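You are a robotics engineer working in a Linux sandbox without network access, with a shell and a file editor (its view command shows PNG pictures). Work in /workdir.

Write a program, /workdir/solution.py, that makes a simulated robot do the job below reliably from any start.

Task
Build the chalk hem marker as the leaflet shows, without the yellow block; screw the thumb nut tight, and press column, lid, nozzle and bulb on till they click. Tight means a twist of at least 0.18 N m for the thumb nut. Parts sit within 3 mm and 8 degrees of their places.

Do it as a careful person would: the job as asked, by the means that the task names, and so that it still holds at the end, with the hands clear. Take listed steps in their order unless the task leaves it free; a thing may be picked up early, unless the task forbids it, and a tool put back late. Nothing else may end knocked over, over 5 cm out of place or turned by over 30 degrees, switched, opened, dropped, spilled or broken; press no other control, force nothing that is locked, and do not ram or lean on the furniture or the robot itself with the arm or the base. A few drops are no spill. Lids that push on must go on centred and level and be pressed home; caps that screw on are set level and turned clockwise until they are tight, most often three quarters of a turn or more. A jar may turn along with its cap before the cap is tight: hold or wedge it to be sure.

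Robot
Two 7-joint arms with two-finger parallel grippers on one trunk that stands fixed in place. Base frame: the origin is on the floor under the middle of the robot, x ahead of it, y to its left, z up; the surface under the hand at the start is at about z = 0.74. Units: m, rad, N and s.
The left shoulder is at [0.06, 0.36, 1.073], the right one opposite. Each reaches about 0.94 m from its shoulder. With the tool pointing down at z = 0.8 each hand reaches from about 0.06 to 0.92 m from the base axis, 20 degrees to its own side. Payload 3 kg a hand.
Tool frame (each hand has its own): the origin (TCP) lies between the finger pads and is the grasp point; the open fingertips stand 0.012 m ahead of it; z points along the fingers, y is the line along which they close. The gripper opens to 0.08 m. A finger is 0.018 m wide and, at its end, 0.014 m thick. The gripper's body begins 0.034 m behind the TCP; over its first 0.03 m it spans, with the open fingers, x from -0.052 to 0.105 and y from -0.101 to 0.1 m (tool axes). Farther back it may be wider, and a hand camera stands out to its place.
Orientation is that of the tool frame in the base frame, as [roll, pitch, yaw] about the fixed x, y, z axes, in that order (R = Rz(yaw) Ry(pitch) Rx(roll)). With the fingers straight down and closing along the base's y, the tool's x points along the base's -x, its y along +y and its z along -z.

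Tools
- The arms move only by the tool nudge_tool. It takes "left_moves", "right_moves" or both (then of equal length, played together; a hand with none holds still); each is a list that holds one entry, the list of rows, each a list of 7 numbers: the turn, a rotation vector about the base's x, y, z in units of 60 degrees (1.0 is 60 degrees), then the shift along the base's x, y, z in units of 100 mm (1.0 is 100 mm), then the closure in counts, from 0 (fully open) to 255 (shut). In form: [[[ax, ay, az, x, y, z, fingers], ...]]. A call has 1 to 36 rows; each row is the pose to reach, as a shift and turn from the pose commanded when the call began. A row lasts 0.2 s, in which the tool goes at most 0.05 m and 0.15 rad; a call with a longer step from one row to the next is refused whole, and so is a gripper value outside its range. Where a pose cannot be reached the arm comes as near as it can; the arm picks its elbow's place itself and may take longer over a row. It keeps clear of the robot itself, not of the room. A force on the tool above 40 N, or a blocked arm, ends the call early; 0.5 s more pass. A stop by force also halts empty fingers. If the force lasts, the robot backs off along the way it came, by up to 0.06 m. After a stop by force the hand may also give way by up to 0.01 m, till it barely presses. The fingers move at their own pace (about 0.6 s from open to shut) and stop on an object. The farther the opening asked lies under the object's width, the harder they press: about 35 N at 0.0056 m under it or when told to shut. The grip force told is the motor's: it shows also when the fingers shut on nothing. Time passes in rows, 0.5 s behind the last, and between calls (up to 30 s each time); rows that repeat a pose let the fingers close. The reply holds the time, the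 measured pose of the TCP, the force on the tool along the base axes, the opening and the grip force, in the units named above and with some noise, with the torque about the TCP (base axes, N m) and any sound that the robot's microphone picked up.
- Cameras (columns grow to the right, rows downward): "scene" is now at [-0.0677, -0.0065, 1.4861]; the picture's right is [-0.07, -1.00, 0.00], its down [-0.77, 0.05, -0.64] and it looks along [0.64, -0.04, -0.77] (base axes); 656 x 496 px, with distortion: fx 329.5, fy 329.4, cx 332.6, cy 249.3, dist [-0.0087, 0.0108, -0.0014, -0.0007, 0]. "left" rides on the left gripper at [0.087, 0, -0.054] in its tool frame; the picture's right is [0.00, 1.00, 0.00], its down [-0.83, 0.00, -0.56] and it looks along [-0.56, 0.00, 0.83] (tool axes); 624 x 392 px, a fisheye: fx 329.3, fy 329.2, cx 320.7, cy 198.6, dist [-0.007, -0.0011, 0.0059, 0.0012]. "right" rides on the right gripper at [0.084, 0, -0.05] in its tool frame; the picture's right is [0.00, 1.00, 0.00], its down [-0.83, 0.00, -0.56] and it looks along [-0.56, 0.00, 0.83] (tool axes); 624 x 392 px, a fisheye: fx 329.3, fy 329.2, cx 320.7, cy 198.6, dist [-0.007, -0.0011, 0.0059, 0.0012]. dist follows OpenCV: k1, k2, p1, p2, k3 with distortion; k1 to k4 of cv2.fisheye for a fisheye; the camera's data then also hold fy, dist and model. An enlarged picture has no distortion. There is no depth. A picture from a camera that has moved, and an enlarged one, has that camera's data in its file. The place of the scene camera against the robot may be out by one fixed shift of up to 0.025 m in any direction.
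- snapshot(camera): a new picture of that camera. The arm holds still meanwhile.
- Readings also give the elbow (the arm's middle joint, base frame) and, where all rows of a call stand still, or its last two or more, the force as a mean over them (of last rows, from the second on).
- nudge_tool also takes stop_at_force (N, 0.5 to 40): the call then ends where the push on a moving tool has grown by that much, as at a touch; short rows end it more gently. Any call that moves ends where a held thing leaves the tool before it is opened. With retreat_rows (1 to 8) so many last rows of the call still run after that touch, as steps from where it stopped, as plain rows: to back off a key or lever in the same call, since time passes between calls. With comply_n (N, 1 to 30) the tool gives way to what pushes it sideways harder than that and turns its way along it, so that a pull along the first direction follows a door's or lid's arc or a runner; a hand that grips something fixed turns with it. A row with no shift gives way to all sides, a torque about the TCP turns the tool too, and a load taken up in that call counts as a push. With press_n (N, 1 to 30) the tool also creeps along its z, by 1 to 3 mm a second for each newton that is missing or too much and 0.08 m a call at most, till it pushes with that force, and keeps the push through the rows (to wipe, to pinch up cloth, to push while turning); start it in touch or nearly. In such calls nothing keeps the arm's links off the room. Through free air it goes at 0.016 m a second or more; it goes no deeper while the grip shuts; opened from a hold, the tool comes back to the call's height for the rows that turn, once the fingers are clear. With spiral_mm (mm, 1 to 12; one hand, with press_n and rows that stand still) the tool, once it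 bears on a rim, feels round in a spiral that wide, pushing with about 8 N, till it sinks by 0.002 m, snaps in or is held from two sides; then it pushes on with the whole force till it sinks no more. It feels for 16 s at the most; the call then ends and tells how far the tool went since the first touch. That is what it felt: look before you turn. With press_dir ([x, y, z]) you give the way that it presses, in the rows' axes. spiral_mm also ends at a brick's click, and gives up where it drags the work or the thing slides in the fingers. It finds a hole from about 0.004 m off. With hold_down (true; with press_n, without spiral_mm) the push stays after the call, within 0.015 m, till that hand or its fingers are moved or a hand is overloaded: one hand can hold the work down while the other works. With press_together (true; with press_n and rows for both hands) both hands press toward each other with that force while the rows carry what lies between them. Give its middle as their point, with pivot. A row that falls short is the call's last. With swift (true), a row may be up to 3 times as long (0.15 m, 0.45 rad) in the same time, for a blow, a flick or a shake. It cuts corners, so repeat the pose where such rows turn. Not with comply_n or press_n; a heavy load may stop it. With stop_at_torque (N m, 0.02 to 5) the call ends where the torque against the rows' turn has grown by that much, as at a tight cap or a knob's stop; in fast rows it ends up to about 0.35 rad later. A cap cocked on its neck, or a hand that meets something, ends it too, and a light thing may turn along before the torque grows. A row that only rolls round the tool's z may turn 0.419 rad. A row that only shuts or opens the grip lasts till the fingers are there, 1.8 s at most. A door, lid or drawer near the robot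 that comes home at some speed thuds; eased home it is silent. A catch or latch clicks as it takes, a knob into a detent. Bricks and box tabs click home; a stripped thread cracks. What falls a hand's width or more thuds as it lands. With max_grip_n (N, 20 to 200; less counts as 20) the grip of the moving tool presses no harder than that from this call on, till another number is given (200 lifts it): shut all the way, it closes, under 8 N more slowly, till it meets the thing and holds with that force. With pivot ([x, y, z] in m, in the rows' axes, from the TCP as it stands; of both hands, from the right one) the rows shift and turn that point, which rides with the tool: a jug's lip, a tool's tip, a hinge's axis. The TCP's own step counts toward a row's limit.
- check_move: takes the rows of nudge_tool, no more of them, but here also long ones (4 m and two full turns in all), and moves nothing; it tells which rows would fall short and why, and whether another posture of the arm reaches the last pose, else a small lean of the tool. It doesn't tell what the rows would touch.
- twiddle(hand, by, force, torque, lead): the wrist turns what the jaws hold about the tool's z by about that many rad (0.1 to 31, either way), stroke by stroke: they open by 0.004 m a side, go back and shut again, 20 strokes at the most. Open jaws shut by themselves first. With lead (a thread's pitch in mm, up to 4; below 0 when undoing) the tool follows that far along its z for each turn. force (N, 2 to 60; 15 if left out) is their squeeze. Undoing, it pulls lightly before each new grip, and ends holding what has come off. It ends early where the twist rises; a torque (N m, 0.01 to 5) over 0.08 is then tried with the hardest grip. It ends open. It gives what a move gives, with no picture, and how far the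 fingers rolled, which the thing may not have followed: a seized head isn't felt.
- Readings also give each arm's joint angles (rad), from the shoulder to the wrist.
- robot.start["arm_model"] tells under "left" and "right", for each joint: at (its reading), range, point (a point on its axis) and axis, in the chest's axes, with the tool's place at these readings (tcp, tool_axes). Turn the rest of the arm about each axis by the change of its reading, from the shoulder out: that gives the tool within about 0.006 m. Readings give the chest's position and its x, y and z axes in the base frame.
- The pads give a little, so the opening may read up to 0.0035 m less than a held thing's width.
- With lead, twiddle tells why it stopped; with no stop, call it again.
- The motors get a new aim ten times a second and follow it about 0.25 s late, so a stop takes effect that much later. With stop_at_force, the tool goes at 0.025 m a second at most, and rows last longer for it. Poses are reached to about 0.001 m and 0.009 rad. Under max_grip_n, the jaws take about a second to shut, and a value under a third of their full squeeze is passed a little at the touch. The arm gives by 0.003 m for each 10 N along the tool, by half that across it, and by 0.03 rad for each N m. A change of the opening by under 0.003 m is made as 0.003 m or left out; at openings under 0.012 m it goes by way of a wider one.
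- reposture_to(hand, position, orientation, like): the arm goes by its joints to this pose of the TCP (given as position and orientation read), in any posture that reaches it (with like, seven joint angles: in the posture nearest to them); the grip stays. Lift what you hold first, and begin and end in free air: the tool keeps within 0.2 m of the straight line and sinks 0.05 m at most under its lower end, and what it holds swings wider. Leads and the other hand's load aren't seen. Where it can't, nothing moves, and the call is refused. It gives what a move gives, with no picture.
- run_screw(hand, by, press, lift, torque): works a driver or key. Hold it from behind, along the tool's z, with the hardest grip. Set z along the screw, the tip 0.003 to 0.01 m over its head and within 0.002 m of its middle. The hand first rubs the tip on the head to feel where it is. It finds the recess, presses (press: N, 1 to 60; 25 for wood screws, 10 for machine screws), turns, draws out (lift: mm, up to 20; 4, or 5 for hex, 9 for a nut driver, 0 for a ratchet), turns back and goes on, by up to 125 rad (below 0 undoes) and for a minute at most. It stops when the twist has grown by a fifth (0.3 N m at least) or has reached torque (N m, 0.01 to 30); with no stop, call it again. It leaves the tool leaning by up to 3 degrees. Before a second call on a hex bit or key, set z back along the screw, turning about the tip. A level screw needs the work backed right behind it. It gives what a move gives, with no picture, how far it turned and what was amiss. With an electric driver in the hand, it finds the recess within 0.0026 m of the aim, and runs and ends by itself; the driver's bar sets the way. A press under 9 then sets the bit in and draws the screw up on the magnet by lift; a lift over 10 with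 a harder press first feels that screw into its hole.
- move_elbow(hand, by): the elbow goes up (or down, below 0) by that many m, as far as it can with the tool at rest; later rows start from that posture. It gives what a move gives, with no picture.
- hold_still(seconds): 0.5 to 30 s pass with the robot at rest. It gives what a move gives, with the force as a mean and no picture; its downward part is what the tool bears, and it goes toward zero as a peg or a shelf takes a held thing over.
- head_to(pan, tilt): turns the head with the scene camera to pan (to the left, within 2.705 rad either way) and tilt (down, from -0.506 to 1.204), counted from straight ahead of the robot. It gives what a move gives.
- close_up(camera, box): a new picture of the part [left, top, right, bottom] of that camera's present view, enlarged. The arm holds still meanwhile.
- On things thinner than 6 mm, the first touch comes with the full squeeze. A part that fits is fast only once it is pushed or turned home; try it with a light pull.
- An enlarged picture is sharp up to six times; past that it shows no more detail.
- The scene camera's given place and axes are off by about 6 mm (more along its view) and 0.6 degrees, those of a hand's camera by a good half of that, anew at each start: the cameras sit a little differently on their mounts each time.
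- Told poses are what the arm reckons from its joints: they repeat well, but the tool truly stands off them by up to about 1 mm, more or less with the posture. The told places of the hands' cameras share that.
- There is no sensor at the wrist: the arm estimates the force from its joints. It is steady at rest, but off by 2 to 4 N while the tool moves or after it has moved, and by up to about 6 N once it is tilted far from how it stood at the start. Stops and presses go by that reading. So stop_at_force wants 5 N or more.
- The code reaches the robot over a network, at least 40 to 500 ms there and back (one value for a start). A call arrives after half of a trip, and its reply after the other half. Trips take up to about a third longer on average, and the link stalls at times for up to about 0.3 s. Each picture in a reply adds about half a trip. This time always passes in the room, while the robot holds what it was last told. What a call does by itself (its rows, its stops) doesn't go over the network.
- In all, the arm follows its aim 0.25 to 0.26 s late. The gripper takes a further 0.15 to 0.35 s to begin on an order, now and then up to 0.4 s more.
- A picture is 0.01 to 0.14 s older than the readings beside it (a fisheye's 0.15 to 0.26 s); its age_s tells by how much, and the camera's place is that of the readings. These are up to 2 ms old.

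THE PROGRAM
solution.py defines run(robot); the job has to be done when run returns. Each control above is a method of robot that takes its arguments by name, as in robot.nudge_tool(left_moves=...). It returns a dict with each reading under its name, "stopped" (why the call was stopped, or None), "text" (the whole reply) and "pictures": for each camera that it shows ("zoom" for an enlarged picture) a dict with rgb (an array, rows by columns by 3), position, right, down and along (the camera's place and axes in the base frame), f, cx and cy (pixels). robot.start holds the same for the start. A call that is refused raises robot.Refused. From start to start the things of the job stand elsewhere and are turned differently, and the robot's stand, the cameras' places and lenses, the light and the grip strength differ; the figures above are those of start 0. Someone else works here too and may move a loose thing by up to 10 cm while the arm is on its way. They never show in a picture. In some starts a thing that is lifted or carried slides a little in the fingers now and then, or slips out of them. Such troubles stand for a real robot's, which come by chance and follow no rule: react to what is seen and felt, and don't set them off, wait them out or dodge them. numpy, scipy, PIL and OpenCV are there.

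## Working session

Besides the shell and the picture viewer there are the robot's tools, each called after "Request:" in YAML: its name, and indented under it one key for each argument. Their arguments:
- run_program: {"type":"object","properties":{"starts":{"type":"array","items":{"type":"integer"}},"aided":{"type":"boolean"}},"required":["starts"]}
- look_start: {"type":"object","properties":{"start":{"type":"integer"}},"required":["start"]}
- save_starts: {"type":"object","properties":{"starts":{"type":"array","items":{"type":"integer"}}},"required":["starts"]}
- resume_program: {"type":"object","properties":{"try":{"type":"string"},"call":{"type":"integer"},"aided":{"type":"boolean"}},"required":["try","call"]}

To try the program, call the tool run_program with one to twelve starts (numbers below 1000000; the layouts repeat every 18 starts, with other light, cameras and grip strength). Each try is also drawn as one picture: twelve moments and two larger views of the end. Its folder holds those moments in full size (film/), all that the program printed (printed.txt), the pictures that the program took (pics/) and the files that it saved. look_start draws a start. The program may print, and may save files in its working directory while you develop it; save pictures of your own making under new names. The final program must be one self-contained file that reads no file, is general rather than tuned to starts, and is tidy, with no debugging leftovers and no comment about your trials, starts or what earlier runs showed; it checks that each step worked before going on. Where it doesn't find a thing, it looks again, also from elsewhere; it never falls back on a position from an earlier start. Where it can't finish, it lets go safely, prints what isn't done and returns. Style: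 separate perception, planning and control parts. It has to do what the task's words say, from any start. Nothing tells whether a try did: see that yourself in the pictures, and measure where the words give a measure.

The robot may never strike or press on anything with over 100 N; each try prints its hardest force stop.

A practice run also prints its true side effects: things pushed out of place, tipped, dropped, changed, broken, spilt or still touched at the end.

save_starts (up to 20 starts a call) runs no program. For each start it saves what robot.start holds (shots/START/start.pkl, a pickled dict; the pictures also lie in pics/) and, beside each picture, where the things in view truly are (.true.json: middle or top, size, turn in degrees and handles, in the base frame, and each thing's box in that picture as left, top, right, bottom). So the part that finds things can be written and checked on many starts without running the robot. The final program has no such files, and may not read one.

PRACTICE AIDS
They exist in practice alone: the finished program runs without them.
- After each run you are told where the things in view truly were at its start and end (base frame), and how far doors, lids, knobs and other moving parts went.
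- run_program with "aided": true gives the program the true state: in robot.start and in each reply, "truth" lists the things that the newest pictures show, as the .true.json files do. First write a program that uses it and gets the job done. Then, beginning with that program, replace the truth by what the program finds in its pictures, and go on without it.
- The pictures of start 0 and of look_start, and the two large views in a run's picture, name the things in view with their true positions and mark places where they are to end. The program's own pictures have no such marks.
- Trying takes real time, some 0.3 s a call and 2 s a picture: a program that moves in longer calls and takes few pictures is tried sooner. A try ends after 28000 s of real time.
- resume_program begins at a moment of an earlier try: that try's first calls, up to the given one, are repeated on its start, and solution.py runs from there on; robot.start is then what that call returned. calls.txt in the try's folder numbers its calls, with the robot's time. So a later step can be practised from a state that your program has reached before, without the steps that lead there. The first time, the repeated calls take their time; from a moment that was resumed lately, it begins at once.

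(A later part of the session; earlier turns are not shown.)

```bash
cd /workdir; wc -l src/*.py; cat src/85_handle.py
```

```text
    23 src/00_head.py
    67 src/10_frames.py
   117 src/20_mesh.py
    78 src/25_parts.py
    93 src/27_world.py
   121 src/28_steps.py
   252 src/30_fit.py
   509 src/35_find.py
   168 src/50_arm.py
   133 src/55_route.py
   361 src/60_grasp.py
   234 src/70_control.py
   308 src/80_look.py
   237 src/85_handle.py
   103 src/90_job.py
  2804 total
# =============================================================================
# Handling
# =============================================================================

PRESSES = (22, 32)      # the forces (N) with which a click is sought
TIGHT = 0.18            # the twist (N m) that the nut has to bear
STROKE = 4.4            # the turn (rad) of one stroke on the nut
NUT_GAP, NUT_GRIP = 0.042, 0.023    # the opening asked between strokes, and in them


class Handler:
    """Picks parts up, puts them down and fits them."""

    def __init__(self, rig, lookout):
        self.rig, self.lookout, self.world = rig, lookout, rig.world
        self.fast = set()       # the parts that have clicked or are tight
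        self.taken = None       # the part that was picked up last, and where it lay

    def approach(self, name, plan):
        """Plans a transfer and brings the open hand behind its grasp, with the part seen from there."""
        world, transfer = self.world, None
        for _ in range(5):
            if name not in world.poses:
                self.lookout.search(name)
            if name in world.doubtful:
                self.lookout.study(name)
                transfer = None
            busy = next((hand for hand, arm in self.rig.arms.items() if not arm.parked), None)
            transfer = transfer or plan(self.rig.models, world, name, busy)
            if not transfer:
                world.doubtful.add(name)
                raise Trouble(f"there is no way to take the {name}")
            arm = self.rig.arms[transfer.hand]
            NOTE("plan", name, transfer.hand, transfer.final, round(transfer.cost, 1), "slant", round(angle_between(transfer.pick[:3, 2], -Z) / DEG), round(angle_between((transfer.goal @ transfer.grip.tool)[:3, 2], -Z) / DEG), "tcp", (transfer.grip.tool[:3, 3] / MM).round(1))
            arm.opening = transfer.opening
            self.rig.go(arm, backed(transfer.pick, BACK_OFF))
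            self.lookout.inspect(arm, name)
            transfer = adapted(transfer, arm.model, world, name)
            if transfer and name not in world.doubtful and arm.near(backed(transfer.pick, BACK_OFF), 0.012, 0.15):
                return transfer
        raise Trouble(f"the {name} does not keep still")

    def grasp(self, arm, name, transfer):
        grip = transfer.grip
        arm.opening = transfer.opening
        arm.glide(backed(transfer.pick, BACK_OFF - 0.01), 0.02)
        blocked = arm.creep(transfer.pick, TOUCH) and not arm.near(transfer.pick, 2 * MM)
        if not blocked:
            arm.set_fingers(0)
        NOTE("grasp", name, blocked, arm.gap, arm.reading("finger_force"), DELTA(transfer.pick, arm.tool))
        if blocked or not arm.gripping or not -grip.give < arm.gap - grip.width < 2 * MM:
            self.release(arm, transfer.opening, backed(arm.aim, BACK_OFF))
            arm.model.shunned.append(transfer.pick)
            self.world.doubtful.add(name)
            raise Trouble(f"the fingers did not close on the {name}")
        short = carry(inverse(arm.tool), transfer.pick[:3, 3]) * (1, 0, 1)
        arm.cargo, arm.cargo_width = (SHAPES[name], shifted(inverse(grip.tool), short)), grip.width
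        self.taken = name, transfer.pick @ inverse(grip.tool)
        del self.world.poses[name]
        self.fast.discard(name)
        self.rig.link.clicked = False
        arm.glide(shifted(arm.aim, 0.012 * Z), 0.006)

    def release(self, arm, opening, retreat):
        arm.cargo = None
        arm.set_fingers(opening)
        arm.glide(retreat, settle=SETTLE)

    def set_down(self, arm, name, goal):
        """Puts the held part down at a pose on the board, or as near to it as it comes."""
        shape = SHAPES[name]
        self.rig.lower_to(arm, shifted(goal, 0.02 * Z) @ inverse(arm.cargo[1]))
        self.lookout.sight_held(arm, name)
        tool = goal @ inverse(arm.cargo[1])
        arm.glide(shifted(tool, 0.012 * Z), 0.01)
        touched = arm.creep(shifted(tool, -3 * MM * Z), 6, 1.5 * MM)
        NOTE("set down", touched, DELTA(tool, arm.tool))
        self.world.poses[name] = pose = self.world.rested(shape, settled(name, arm.tool @ arm.cargo[1]))
        if pose[2, 2] < 0.99:
            self.world.doubtful.add(name)
        self.release(arm, min(arm.gap + 2 * RELEASE, OPEN), backed(arm.aim, BACK_OFF))

    def put_back(self):
        """Sets what a hand holds down where it was taken from."""
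        for arm in self.rig.arms.values():
            if arm.cargo:
                self.set_down(arm, *self.taken)

    def let_go(self):
        """Lowers what a hand still holds till it meets something, and lets go of it there."""
        for arm in self.rig.arms.values():
            if arm.cargo:
                arm.creep(shifted(arm.aim, (self.world.board[2, 3] - arm.aim[2, 3]) * Z), TOUCH)
                self.release(arm, min(arm.gap + RELEASE, OPEN), shifted(arm.aim, 0.06 * Z))

    def fit(self, arm, step, transfer):
        """Brings the held part onto its guide and down it, presses it if it clicks, and lets go."""
        world, entry = self.world, step.entry * MM

        def seat():
            return nearest_spin(seat_of(step, world), step.symmetry, transfer.goal)

        def tool_at(height):
            return shifted(seat(), height * Z) @ inverse(arm.cargo[1])

        for last in (False, False, False, True):
            self.lookout.sight_seat(arm, step, tool_at(entry + HOVER))
            gap = arm.gap
            arm.glide(tool_at(entry + HOVER), 0.01)
            arm.trim(tool_at(entry + 3 * MM))
            if abs(arm.gap - gap) > 2 * MM:     # the part has slid, or has sprung back into shape
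                self.lookout.sight_held(arm, step.name)
                arm.trim(tool_at(entry + 3 * MM))
            if self.insert(arm, step, tool_at(0)) and (step.fixing != "clicks" or self.press(arm, step) or last):
                break
            arm.glide(shifted(arm.aim, (tool_at(entry + HOVER) - arm.aim)[2, 3] * Z), 0.005)
        else:
            arm.model.shunned.append(tool_at(0))
            raise Trouble(f"the {step.name} did not go in")
        clear = shifted(arm.aim, (tool_at(entry + HOVER + 0.015) - arm.aim)[2, 3] * Z)
        world.poses[step.name] = seat_of(step, world)
        self.release(arm, transfer.grip.width + RELEASE, clear)

    def finish(self, arm, step):
        """Makes a part that was let go on its guide fast, and sees that it sits in its place."""
        try:
            if step.fixing == "screws" and step.name not in self.fast:
                arm = self.screw(arm, step)
                self.lookout.find_marker(arm)
                self.world.poses[step.name] = seat_of(step, self.world)
            if step.fixing == "clicks" and step.name not in self.fast:
                arm = self.press_on_top(arm, step)
            if not self.lookout.confirm(arm, step):
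                raise Trouble(f"the {step.name} does not sit in its place")
        except Trouble:
            del self.world.poses[step.name]
            raise
        self.world.built.append(step.name)

    def insert(self, arm, step, home):
        """Lowers the held part along its guide toward the tool pose home; tells whether it went in."""
        def height():
            return (arm.tool - home)[2, 3]

        lowest = step.drop * MM if step.drop else -4 * MM
        for feels in range(3):
            if feels:
                arm.feel()
                NOTE("feel", DELTA(home, arm.tool), EXTRA(self.rig.link.readings))
            if height() > lowest + 1 * MM and not (feels and height() < step.reach):
                met = arm.creep(shifted(arm.aim, (lowest - height()) * Z), TOUCH, 2 * MM)
                NOTE("down", met, DELTA(home, arm.tool), arm.reading("wrist_force"), self.rig.link.readings.get("heard"))
            if height() < step.reach:
                return True
            if feels and height() > (step.entry - 2) * MM:
                break
        return False

    def press(self, arm, step):
        """Pushes straight down, each time harder, till the part has clicked."""
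        for force in PRESSES:
            before = arm.tool
            arm.creep(shifted(arm.aim, -0.018 * Z), force, 1 * MM)
            NOTE("press", force, DELTA(before, arm.tool), arm.reading("wrist_force"), self.rig.link.readings.get("heard"))
            if self.rig.link.clicked:
                self.fast.add(step.name)
                return

    def hover_over(self, first, step, point, opening, without=()):
        """Takes a hand, fingers down, to a little over a point. Gives its arm, and its pose with the tips at the point."""
        for arm in sorted(self.rig.arms.values(), key=lambda arm: arm is not first):
            pose = plan_upright(arm.model, arm.tool, point + FINGERTIP * Z, Obstacles(self.world, without), opening)
            if pose is not None:
                arm.opening = opening
                self.rig.go(arm, shifted(pose, 0.025 * Z))
                return arm, pose
        raise Trouble(f"the {step.name} cannot be reached from above")

    def press_on_top(self, arm, step):
        """Presses a part home with the shut fingers of the given arm or the other; gives the one that did it."""
        arm, pose = self.hover_over(arm, step, self.top_of(step.name) + 5 * MM * Z, 0, [step.name])
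        arm.creep(shifted(pose, -8 * MM * Z), TOUCH, 2 * MM)
        self.press(arm, step)
        arm.opening = 0.04
        arm.glide(shifted(pose, 0.04 * Z), settle=SETTLE)
        return arm

    def screw(self, arm, step):
        """Runs the nut that sits on its stud down with a light grip, and tightens it; gives the arm that did it."""
        world = self.world
        arm, pose = self.hover_over(arm, step, seat_of(step, world)[:3, 3] + 2.5 * MM * Z, NUT_GAP)
        before, view = seat_of(step, world), arm.picture(carry(world.poses["sleeve"], SHAPES["sleeve"].corners), 25)
        self.lookout.follow_marker(arm, {"sleeve": self.top_of("sleeve")}, view)
        world.poses[step.name] = seat_of(step, world)
        pose = shifted(pose, (world.poses[step.name] - before)[:3, 3])
        arm.glide(shifted(pose, 0.02 * Z))
        try:
            if arm.creep(pose, TOUCH):
                raise Trouble("the fingers do not get round the nut")
            for strokes in (9, 1, 1, 1, 1, 1, 2, 2):
                for _ in range(strokes):
                    arm.wind_back(STROKE)
                    self.twist(arm, STROKE, LIGHT)
                if self.tighten(arm):
                    self.fast.add(step.name)
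                    return arm
            raise Trouble("the nut did not get tight")
        finally:
            self.release(arm, NUT_GAP, shifted(arm.aim, 0.04 * Z))

    def twist(self, arm, angle, squeeze):
        """One clockwise stroke. Gives the twist that the nut bears at its end: the torque that goes as the fingers open."""
        for _ in range(3):
            arm.opening, arm.squeeze = NUT_GRIP, squeeze
            arm.roll(angle, angle / 3 if squeeze == HARD else 0.4)
            gap, loaded = arm.gap, arm.reading("ft_torque")[2]
            arm.squeeze = HARD
            arm.set_fingers(NUT_GAP)
            NOTE("twist", angle, gap, round(loaded - arm.reading("ft_torque")[2], 2), arm.tool[:3, 3].round(4), self.rig.link.readings.get("heard"))
            if abs(gap - STEP_OF["nut"].pinches[0].width * MM) < 2.5 * MM:
                return loaded - arm.reading("ft_torque")[2]
            arm.wind_back(STROKE)
        raise Trouble("the nut is not between the fingers")

    def tighten(self, arm):
        """Short, slow strokes with the hardest grip; tells whether three of them found the nut tight."""
        arm.wind_back(STROKE)
        firm = slack = 0
        while firm < 3 and slack < firm + 2:
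            bears = self.twist(arm, 0.16, HARD) >= TIGHT
            firm, slack = firm + bears, slack + (not bears)
        return firm == 3

    def top_of(self, name):
        return carry(self.world.poses[name], SHAPES[name].corners[:, 2].max() * Z)
```

```bash
cd /workdir; cat src/90_job.py; cat src/60_grasp.py
```

```text
# =============================================================================
# The job
# =============================================================================

TRIES = 8       # how often a piece of work is begun anew


class Job:
    def __init__(self, robot):
        self.rig = Rig(robot)
        self.world = self.rig.world
        self.lookout = Lookout(self.rig)
        self.handler = Handler(self.rig, self.lookout)

    def build(self):
        self.persist(self.lookout.survey, self.rig.park)
        for step in STEPS:
            self.bring_out(step)
        for step in STEPS:
            self.do(step)
        for step in self.persist(self.lookout.review, self.lookout.refresh):
            self.world.built.remove(step.name)
            del self.world.poses[step.name]
            self.do(step, troubled=True)

    def persist(self, work, recover, troubled=False):
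        """Gives what the work gives; after trouble it recovers and begins anew."""
        for attempt in range(TRIES):
            try:
                if troubled or attempt:
                    recover()
                return work()
            except Trouble as trouble:
                NOTE("TROUBLE", trouble)
                if attempt == TRIES - 1:
                    raise
                print(f"Looking again: {trouble}.")

    def bring_out(self, step):
        """Lays a step's part in the open if the marker would come to stand in the way to it."""
        def work():
            if will_be_shut_in(self.rig.models, self.world, step.name):
                self.transfer(step, plan_afresh)

        self.persist(work, self.take_stock)

    def do(self, step, troubled=False):
        def work():
            for _ in range(4):
                if step.name not in self.world.built:
                    self.transfer(step, plan_transfer)
            if step.name not in self.world.built:
                raise Trouble(f"the {step.name} does not come to lie so that it can be fitted")

        self.persist(work, functools.partial(self.recover, step), troubled)

    def transfer(self, step, plan):
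        """Takes a step's part, and fits it or sets it down for a better grip."""
        transfer = self.handler.approach(step.name, plan)
        arm = self.rig.arms[transfer.hand]
        self.handler.grasp(arm, step.name, transfer)
        if transfer.final:
            self.handler.fit(arm, step, transfer)
            self.handler.finish(arm, step)
        else:
            self.handler.set_down(arm, step.name, transfer.goal)

    def take_stock(self):
        self.handler.put_back()
        self.lookout.refresh()

    def recover(self, step):
        """Empties the hands and looks at everything anew; a part that has got to its place is finished there."""
        self.take_stock()
        if step.name not in self.world.poses or step.name in self.world.doubtful:
            arm, seated = self.lookout.look_at_guide(step)
            if seated:
                self.handler.finish(arm, step)

    def wind_up(self):
        """Empties the hands, takes them out of the way, and tells what is not done."""
        for chore in (self.handler.put_back, self.handler.let_go, self.rig.park):
            try:
                chore()
            except Trouble as trouble:
                print(f"While clearing the hands: {trouble}.")
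        missing = [step.name for step in STEPS if step.name not in self.world.built]
        loose = [step.name for step in STEPS if step.fixing != "rests" and step.name not in self.handler.fast]
        for fault, names in (("not fitted", missing), ("not made fast", [name for name in loose if name not in missing])):
            if names:
                print(f"Not done; {fault}: {', '.join(names)}.")
        if not missing and not loose:
            print("The hem marker is built.")


def run(robot):
    job = Job(robot)
    try:
        job.build()
    except Trouble as trouble:
        print(f"Giving up: {trouble}.")
    finally:
        job.wind_up()
# =============================================================================
# Planning: grips and transfers
# =============================================================================


BACK_OFF = 0.055                            # a part is looked at from this far behind its grasp
HOVER = 0.016                               # and held this far over its guide while that is looked at
RELEASE = 7 * MM                            # the fingers open by this much to let go
GOOD_ENOUGH, STOP_OVER = 3.0, 1.0           # costs: of a transfer that needs no better, and of setting a part down
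CROSSING = 0.24                             # how far a hand goes over to the other hand's side


@dataclass
class Grip:
    tool: np.ndarray        # the tool's pose in the part's frame
    width: float
    cost: float
    give: float             # by how much less than the width the shut fingers may be apart


@dataclass
class Transfer:
    """One pick and one put: the tool's pose at the part, and the part's pose where it is let go."""
    hand: str
    grip: Grip
    pick: np.ndarray
    opening: float
    goal: np.ndarray
    final: bool
    cost: float


LEANS = sorted({sign * lean for lean in (0, 12, 22, 33, 45, 56, 68, 80, 90, 112, 135, 158) for sign in (1, -1)} | {180})


def fits_the_hand(points, width):
    """Whether a part, given by its points in the tool's frame, is clear of the palm and the nearly shut fingers."""
    return (box_distances(finger_boxes(width + 3 * MM), points).min() > 0
            and box_distances(HAND_BODY, points).min() > 4 * MM)


@functools.lru_cache(None)
def grips_of(name):
    """The ways to hold a part: pinches, leans about the closing axis, and places of the pads."""
    step, shape, grips = STEP_OF[name], SHAPES[name], []
    for pinch, side, lean in itertools.product(step.pinches, (0, 180) if step.symmetry == 1 else (0,), LEANS):
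        middle, half = (pinch.high + pinch.low) / 2, (pinch.high - pinch.low) / 2
        faces = frame(middle * MM * Z, turn((side + pinch.spin) * DEG * Z) @ turn(pinch.tip * DEG * X))
        patch = np.array([(x, 0, z) for x in np.linspace(-1, 1, 9) * pinch.breadth for z in np.arange(0.25 - half, half, 0.5)])
        rotation = turn(lean * DEG * Y) @ DOWN
        backs = (0, 3, 6, 9) if lean and pinch.breadth else (0, 3, 6) if lean else (0,)
        for depth, back in itertools.product(np.arange(-4, min(2 * half + 4, 20), 2 if half < 12 else 3), backs):
            tool = frame((half - depth) * MM * Z - (PAD_MIDDLE + back * MM) * rotation[:, 2], rotation)
            on_pad = np.abs(carry(inverse(tool), patch * MM) - PAD_MIDDLE * Z).max(1) < PAD_HALF - 0.5 * MM
            contact = on_pad.mean() * 2 * half * max(pinch.breadth * MM / PAD_HALF, 1)
            if contact < 4.5 or not fits_the_hand(carry(inverse(faces @ tool), shape.points), pinch.width * MM):
                continue
            cost = 1.2 * ramp(contact, 12, 4) ** 2 + 0.006 * abs(lean) + 0.03 * back + 0.01 * depth + 1.0 * bool(pinch.tip)
            grips.append(Grip(faces @ tool, pinch.width * MM, cost, (16 if name in SOFT else 3) * MM))
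    return grips


def pinch_at(points, normals, spot):
    """The two y at which pads that close along y at a spot (x, z) meet a part, and how askew (rad) they do; or None."""
    covered = np.abs(points[:, ::2] - spot).max(1) < PAD_HALF - 1.5 * MM
    if covered.sum() < 12:
        return None
    points, normals = points[covered], normals[covered]
    low, high = points[:, 1].min(), points[:, 1].max()
    near, far = points[:, 1] < low + 0.7 * MM, points[:, 1] > high - 0.7 * MM
    offset = np.linalg.norm(points[near, None, ::2] - points[far, ::2], axis=2).min()
    facing = np.clip(min(-normals[near, 1].min(), normals[far, 1].max()), -1, 1)
    askew = max(np.arccos(facing), 2 * np.arctan2(offset, high - low))
    return (low, high, askew) if askew < 33 * DEG and high - low < OPEN - 0.012 else None


def rough_grips(name, pose):
    """Grips that do to lift a part as it lies: on any two places of it that face each other."""
    shape, grips = SHAPES[name], []
    centre = shape.points.mean(0)
    spots = np.array(list(itertools.product((0, -8, 8, -18, 18), (0, -3, -6, -9)))) * MM
    for angles in itertools.product(range(0, 360, 12), range(-30, 31, 15), range(-60, 61, 15)):
        rotation = pose[:3, :3].T @ Rotation.from_euler("ZXY", angles, degrees=True).as_matrix() @ DOWN
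        points, normals = (shape.points - centre) @ rotation, shape.point_normals @ rotation
        for spot in spots:
            if pinch := pinch_at(points, normals, spot):
                low, high, askew = pinch
                tcp, width = np.array([spot[0], (low + high) / 2, spot[1] - PAD_MIDDLE]), high - low
                if fits_the_hand(points - tcp, width):
                    cost = 4 * askew + 40 * np.linalg.norm(spot)
                    grips.append(Grip(frame(centre + rotation @ tcp, rotation), width, cost, 0.5 * width))
    return grips


def posture_costs(model, tools, world, widths):
    """A first, cheap rating of many tool poses for one arm; infinite where they are out of the question."""
    slant = np.arccos(np.clip(-tools[:, 2, 2], -1, 1))
    side = np.sign(model.shoulder[1])
    costs = np.where((slant < 92 * DEG) & (side * tools[:, 1, 3] > -CROSSING), 0.8 * slant ** 2, np.inf)
    index = np.flatnonzero(np.isfinite(costs))
    if not len(index):
        return costs
    tips = np.repeat(box_corners(finger_boxes(0)[:2]).reshape(1, -1, 3), len(index), 0)
    tips[:, :, 1] += np.repeat([1, -1], 8) * widths[index, None] / 2
    body = np.r_[box_corners(HAND_BODY).reshape(-1, 3), carry(CAMERA_PLACE, box_corners(CAMERA_BOX)[0])]
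    for corners, margin in ((tips, 1.2 * MM), (body[None], 5 * MM)):
        corners = corners @ tools[index, :3, :3].transpose(0, 2, 1) + tools[index, None, :3, 3]
        costs[index[world.in_the_open(corners).min(1) < margin]] = np.inf
    index = np.flatnonzero(np.isfinite(costs))
    _, first, group = np.unique(model.cells(tools[index]), axis=0, return_index=True, return_inverse=True)
    if len(first):
        comfort = model.solve(tools[index[first]])[1][group.ravel()]
        costs[index] += np.where(comfort < 0, np.inf, 1.0 * ramp(comfort, 0.35, 0) ** 2)
    return costs + 1.0 * ramp(side * tools[:, 1, 3], -0.05, -CROSSING) + 1.5 * model.distrust(tools)


class End:
    """One end of a transfer: for each arm and grip, the best of the alike poses of the part there."""

    def __init__(self, models, world, grips, parts, check):
        """parts[g] holds the part's poses to choose from for grip g; check rates a tool pose in full."""
        self.models, self.check, self.grips, self.parts = models, check, grips, parts
        self.tools = parts @ np.array([grip.tool for grip in self.grips])[:, None]
        widths = np.repeat([grip.width for grip in self.grips], parts.shape[1])
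        self.bounds = {hand: posture_costs(model, self.tools.reshape(-1, 4, 4), world, widths).reshape(parts.shape[:2])
                       for hand, model in models.items()}

    def best(self, hand, g, limit):
        """(cost, tool, part, opening) of the best choice that costs less than the limit, or None."""
        found = None
        for k in np.argsort(self.bounds[hand][g]):
            bound = self.bounds[hand][g, k]
            if not bound < limit:
                break
            cost, opening = self.check(self.models[hand], self.tools[g, k], self.grips[g])
            if bound + cost < limit:
                limit, found = bound + cost, (bound + cost, self.tools[g, k], self.parts[g, k], opening)
        return found

    def possible(self):
        return any(self.best(hand, g, 6.0) for hand, bounds in self.bounds.items() for g in np.argsort(bounds.min(1)))


def way_cost(model, obstacles, tools, opening, finger_margin=1.2 * MM):
    """The cost of how near the hand comes to things at these poses; infinite if too near or out of reach."""
    fingers = body = 0.04
    for tool in tools:
        fingers, body = np.minimum((fingers, body), obstacles.room(tool, opening)[:2])
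        if fingers < finger_margin or body < 1.5 * MM:
            return np.inf
    joints, comfort = map(np.array, zip(model.posture(tools[0]), model.posture(tools[-1])))
    limb = obstacles.limb_room(model, joints)
    if comfort.min() < 0 or limb < 15 * MM:
        return np.inf
    return 0.5 * ramp(fingers, 4 * MM, 1 * MM) + 0.7 * ramp(body, 20 * MM, 2 * MM) ** 2 + ramp(limb, 45 * MM, 15 * MM)


def backed(tool, distance):
    return shifted(tool, -distance * tool[:3, 2])


def pick_cost(obstacles, model, tool, grip):
    """The cost of going in to a grasp, and the widest opening for which there is room."""
    for penalty, spare in ((0, 16 * MM), (0.25, 10 * MM), (0.8, 6 * MM)):
        cost = way_cost(model, obstacles, [backed(tool, d) for d in (0, 0.015, 0.035, BACK_OFF)], grip.width + spare)
        if np.isfinite(cost):
            return cost + penalty, grip.width + spare
    return np.inf, None


def pick_end(models, world, name, pose, grips=None):
    """Taking a part at a pose: by the given grips, or by its usual ones from any side that is alike."""
    ways = [way for way in ways_up(name, pose) if way[2, 2] > -0.7 or way is pose]
    parts = pose[None] if grips else np.concatenate([way @ spins(STEP_OF[name].symmetry) for way in ways])
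    grips = grips or grips_of(name)
    return End(models, world, grips, np.repeat(parts[None], len(grips), 0), functools.partial(pick_cost, Obstacles(world, [name])))


def seat_end(models, world, name):
    step, obstacles = STEP_OF[name], Obstacles(world, [name])
    seat = seat_of(step, world)
    up, mouth = seat[:3, 2], carry(seat, step.entry * MM * Z)
    screens = world.bodies([name, step.on])

    def check(model, tool, grip):
        lifts = np.linspace(0, (step.entry - step.drop) * MM + HOVER, 4)
        cost = way_cost(model, obstacles, [shifted(tool, lift * up) for lift in lifts], grip.width + RELEASE, 0.8 * MM)
        if np.isfinite(cost):
            eye = carry(shifted(tool, lifts[-1] * up), CAMERA_PLACE[:3, 3])
            cost += 1.0 * hidden(eye, mouth[None], screens)[0]
        return cost, grip.width + RELEASE

    parts = shifted(seat, step.drop * MM * up) @ spins(step.symmetry)
    return End(models, world, grips_of(name), np.repeat(parts[None], len(grips_of(name)), 0), check)


def table_end(models, world, name, rests, leeway, grips=None):
    """Setting a part down at one of the resting poses, or up to leeway off them about the closing axis."""
    shape, obstacles = SHAPES[name], Obstacles(world, [name])
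    offs = sorted({0, leeway, -leeway}, key=abs)

    @functools.lru_cache(None)
    def choices(axis):
        poses = [turned(rest, turn(off * rest[:3, :3] @ axis), carry(rest, shape.middle)) for off in offs for rest in rests]
        return [world.rested(shape, pose) for pose in poses]

    def check(model, tool, grip):
        opening = min(grip.width + 2 * RELEASE, OPEN)
        return way_cost(model, obstacles, [tool, backed(tool, 0.025), backed(tool, BACK_OFF)], opening), opening

    grips = grips or grips_of(name)
    end = End(models, world, grips, np.array([choices(tuple(grip.tool[:3, 1].round(3))) for grip in grips]), check)
    end.bounds = {hand: bounds + 0.8 * np.repeat(offs, len(rests)).astype(bool) for hand, bounds in end.bounds.items()}
    return end


def least_cost(pick, put):
    """What a transfer between two ends costs at the least."""
    own = np.array([grip.cost for grip in pick.grips])
    return min((own + pick.bounds[hand].min(1) + put.bounds[hand].min(1)).min() for hand in pick.bounds)


def join(pick, put, final, favoured=None, limit=8.0):
    """The cheapest transfer between two ends that costs less than the limit, or None."""
    options = [(grip.cost + 0.15 * (hand != favoured) + pick.bounds[hand][g].min() + put.bounds[hand][g].min(), hand, g)
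               for hand in pick.bounds for g, grip in enumerate(pick.grips)]
    best = None
    for bound, hand, g in sorted(options):
        if not bound < limit - 0.1:
            break
        own = pick.grips[g].cost + 0.15 * (hand != favoured)
        there = put.best(hand, g, limit - own - pick.bounds[hand][g].min())
        here = there and pick.best(hand, g, limit - own - there[0])
        if here:
            limit = own + here[0] + there[0]
            best = Transfer(hand, pick.grips[g], here[1], here[3], there[2], final, limit)
    return best


def free_spots(world, name, bodies, count=4):
    """Places on the board with room for a part and a hand among the bodies, the best first."""
    grid = np.array([(x, y, 0) for x in np.arange(-0.12, 0.121, 0.02) for y in np.arange(-0.34, 0.341, 0.02)])
    spots = carry(world.board, grid)
    points = np.concatenate([carry(pose, shape.points[::5]) for shape, pose in bodies])
    height = points[:, 2] - world.board[2, 3]
    room = np.minimum(cKDTree(points[:, :2]).query(spots[:, :2])[0] - SHAPES[name].radius,
                      cKDTree(points[height > 0.045, :2]).query(spots[:, :2])[0] - 0.08 if height.max() > 0.045 else 1)
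    worth = np.minimum(room, 0.07) - 0.1 * np.abs(spots[:, 0] - 0.5) - 0.1 * np.maximum(np.abs(spots[:, 1]) - 0.17, 0)
    worth -= 0.03 * np.linalg.norm(spots - world.middle(name), axis=1)
    chosen = []
    for k in np.argsort(-worth):
        if room[k] > 0.012 and all(np.linalg.norm(spots[k] - other) > 0.09 for other in chosen):
            chosen.append(spots[k])
    return chosen[:count]


def adapted(transfer, model, world, name):
    """The same transfer for the part's corrected pose, or None if it no longer suits."""
    was = transfer.pick @ inverse(transfer.grip.tool)
    pose = alike(name, world.poses[name], was)
    if angle_between(pose[:3, 2], was[:3, 2]) > 15 * DEG:
        return None
    obstacles = Obstacles(world, [name])
    for rise in (0, 1 * MM, 2 * MM):
        pick = shifted(pose @ transfer.grip.tool, rise * Z)
        cost, opening = pick_cost(obstacles, model, pick, transfer.grip)
        if np.isfinite(cost):
            return replace(transfer, pick=pick, opening=opening, grip=replace(transfer.grip, tool=inverse(pose) @ pick))
    return None


def rests_at(world, name, spot, rotation, count=12):
    """Poses in which a part rests at a spot, in so many steps of yaw."""
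    shape = SHAPES[name]
    rest = world.rested(shape, frame(spot - rotation @ shape.middle, rotation))
    return [turned(rest, spin[:3, :3], spot) for spin in spins(count)]


def stand_end(models, world, name, spot):
    """Standing a part upright at a spot."""
    return table_end(models, world, name, rests_at(world, name, spot, np.eye(3)), STEP_OF[name].righting * DEG)


def plan_transfer(models, world, name, favoured=None):
    """The next transfer of a part: to its seat, else to stand it up on the board, else to lay it down afresh."""
    pick, seat = pick_end(models, world, name, world.poses[name]), seat_end(models, world, name)
    best = join(pick, seat, True, favoured)
    if best and best.cost < GOOD_ENOUGH:
        return best
    if not pick.possible():
        return best or plan_rescue(models, world, name, favoured)
    least = best.cost if best else np.inf
    for spot in free_spots(world, name, world.bodies([name])) if name not in SOFT else []:
        first = join(pick, stand_end(models, world, name, spot), False, favoured)
        if first:
            upright = world.rested(SHAPES[name], level(first.goal))
            second = join(pick_end(models, world, name, upright), seat, True, first.hand)
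            if second and first.cost + second.cost + STOP_OVER < least:
                best, least = first, first.cost + second.cost + STOP_OVER
        if least < 2 * GOOD_ENOUGH and best is first:
            break
    if best and least < 3 * GOOD_ENOUGH:
        return best
    return plan_afresh(models, world, name, favoured) or best or plan_rescue(models, world, name, favoured)


def plan_afresh(models, world, name, favoured=None):
    """A transfer that lays a part down at a place and in a way from which it can go on when its turn comes."""
    later, symmetry = at_turn_of(name, world), STEP_OF[name].symmetry
    pick = pick_end(models, world, name, world.poses[name])
    spots = free_spots(world, name, world.bodies([name]) + later.bodies([name]))
    onward = [seat_end(models, later, name)] + [stand_end(models, later, name, spot) for spot in spots[:1]
                                                if name not in SOFT]
    now = settled(name, world.poses[name])[:3, :3]
    others = {tuple(rotation[2].round(2)): rotation for rotation in attitudes(name) if rotation[2] @ now[2] < 0.97}
    for rotation, spot in itertools.product([now, *others.values()], spots):
        rests = rests_at(world, name, spot, rotation, 8)
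        picks = [pick_end(models, later, name, rest) for rest in rests]
        for k in np.argsort([min(least_cost(again, end) for end in onward) for again in picks]):
            if any(join(picks[k], end, True, limit=5.0) for end in onward):
                put = table_end(models, world, name, list(rests[k] @ spins(symmetry)), (15 if rotation is now else 30) * DEG)
                first = join(pick, put, False, favoured)
                if first:
                    return first
    return None


def plan_rescue(models, world, name, favoured=None):
    """A transfer by a rough grip, which only gets a part out into the open."""
    pose = world.poses[name]
    grips = rough_grips(name, pose)
    if grips:
        pick = pick_end(models, world, name, pose, grips)
        ways = [(grip.cost + way[0], g) for g, grip in enumerate(grips) for hand in HANDS
                for way in [pick.best(hand, g, 6.0)] if way]
        grips = [grips[g] for _, g in sorted(ways)[:30]]
    for spot in free_spots(world, name, world.bodies([name])) if grips else []:
        put = table_end(models, world, name, rests_at(world, name, spot, settled(name, pose)[:3, :3]), 0, grips)
        transfer = join(pick_end(models, world, name, pose, grips), put, False, favoured, 12.0)
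        if transfer:
            return transfer
    return None


def at_turn_of(name, world):
    """The world as it will be when the steps before a part's are done."""
    later = world.without([])
    for step in itertools.takewhile(lambda step: step.name != name, STEPS):
        if step.name not in world.built:
            later.poses[step.name] = seat_of(step, later)
    return later


def will_be_shut_in(models, world, name):
    """Whether a loose part can be taken now, and will be out of reach behind the marker when its turn comes."""
    if name not in world.poses or np.linalg.norm(world.middle(name) - world.middle("base")) > 0.3:
        return False
    now, then = (pick_end(models, state, name, world.poses[name]) for state in (world, at_turn_of(name, world)))
    return not then.possible() and now.possible()
```

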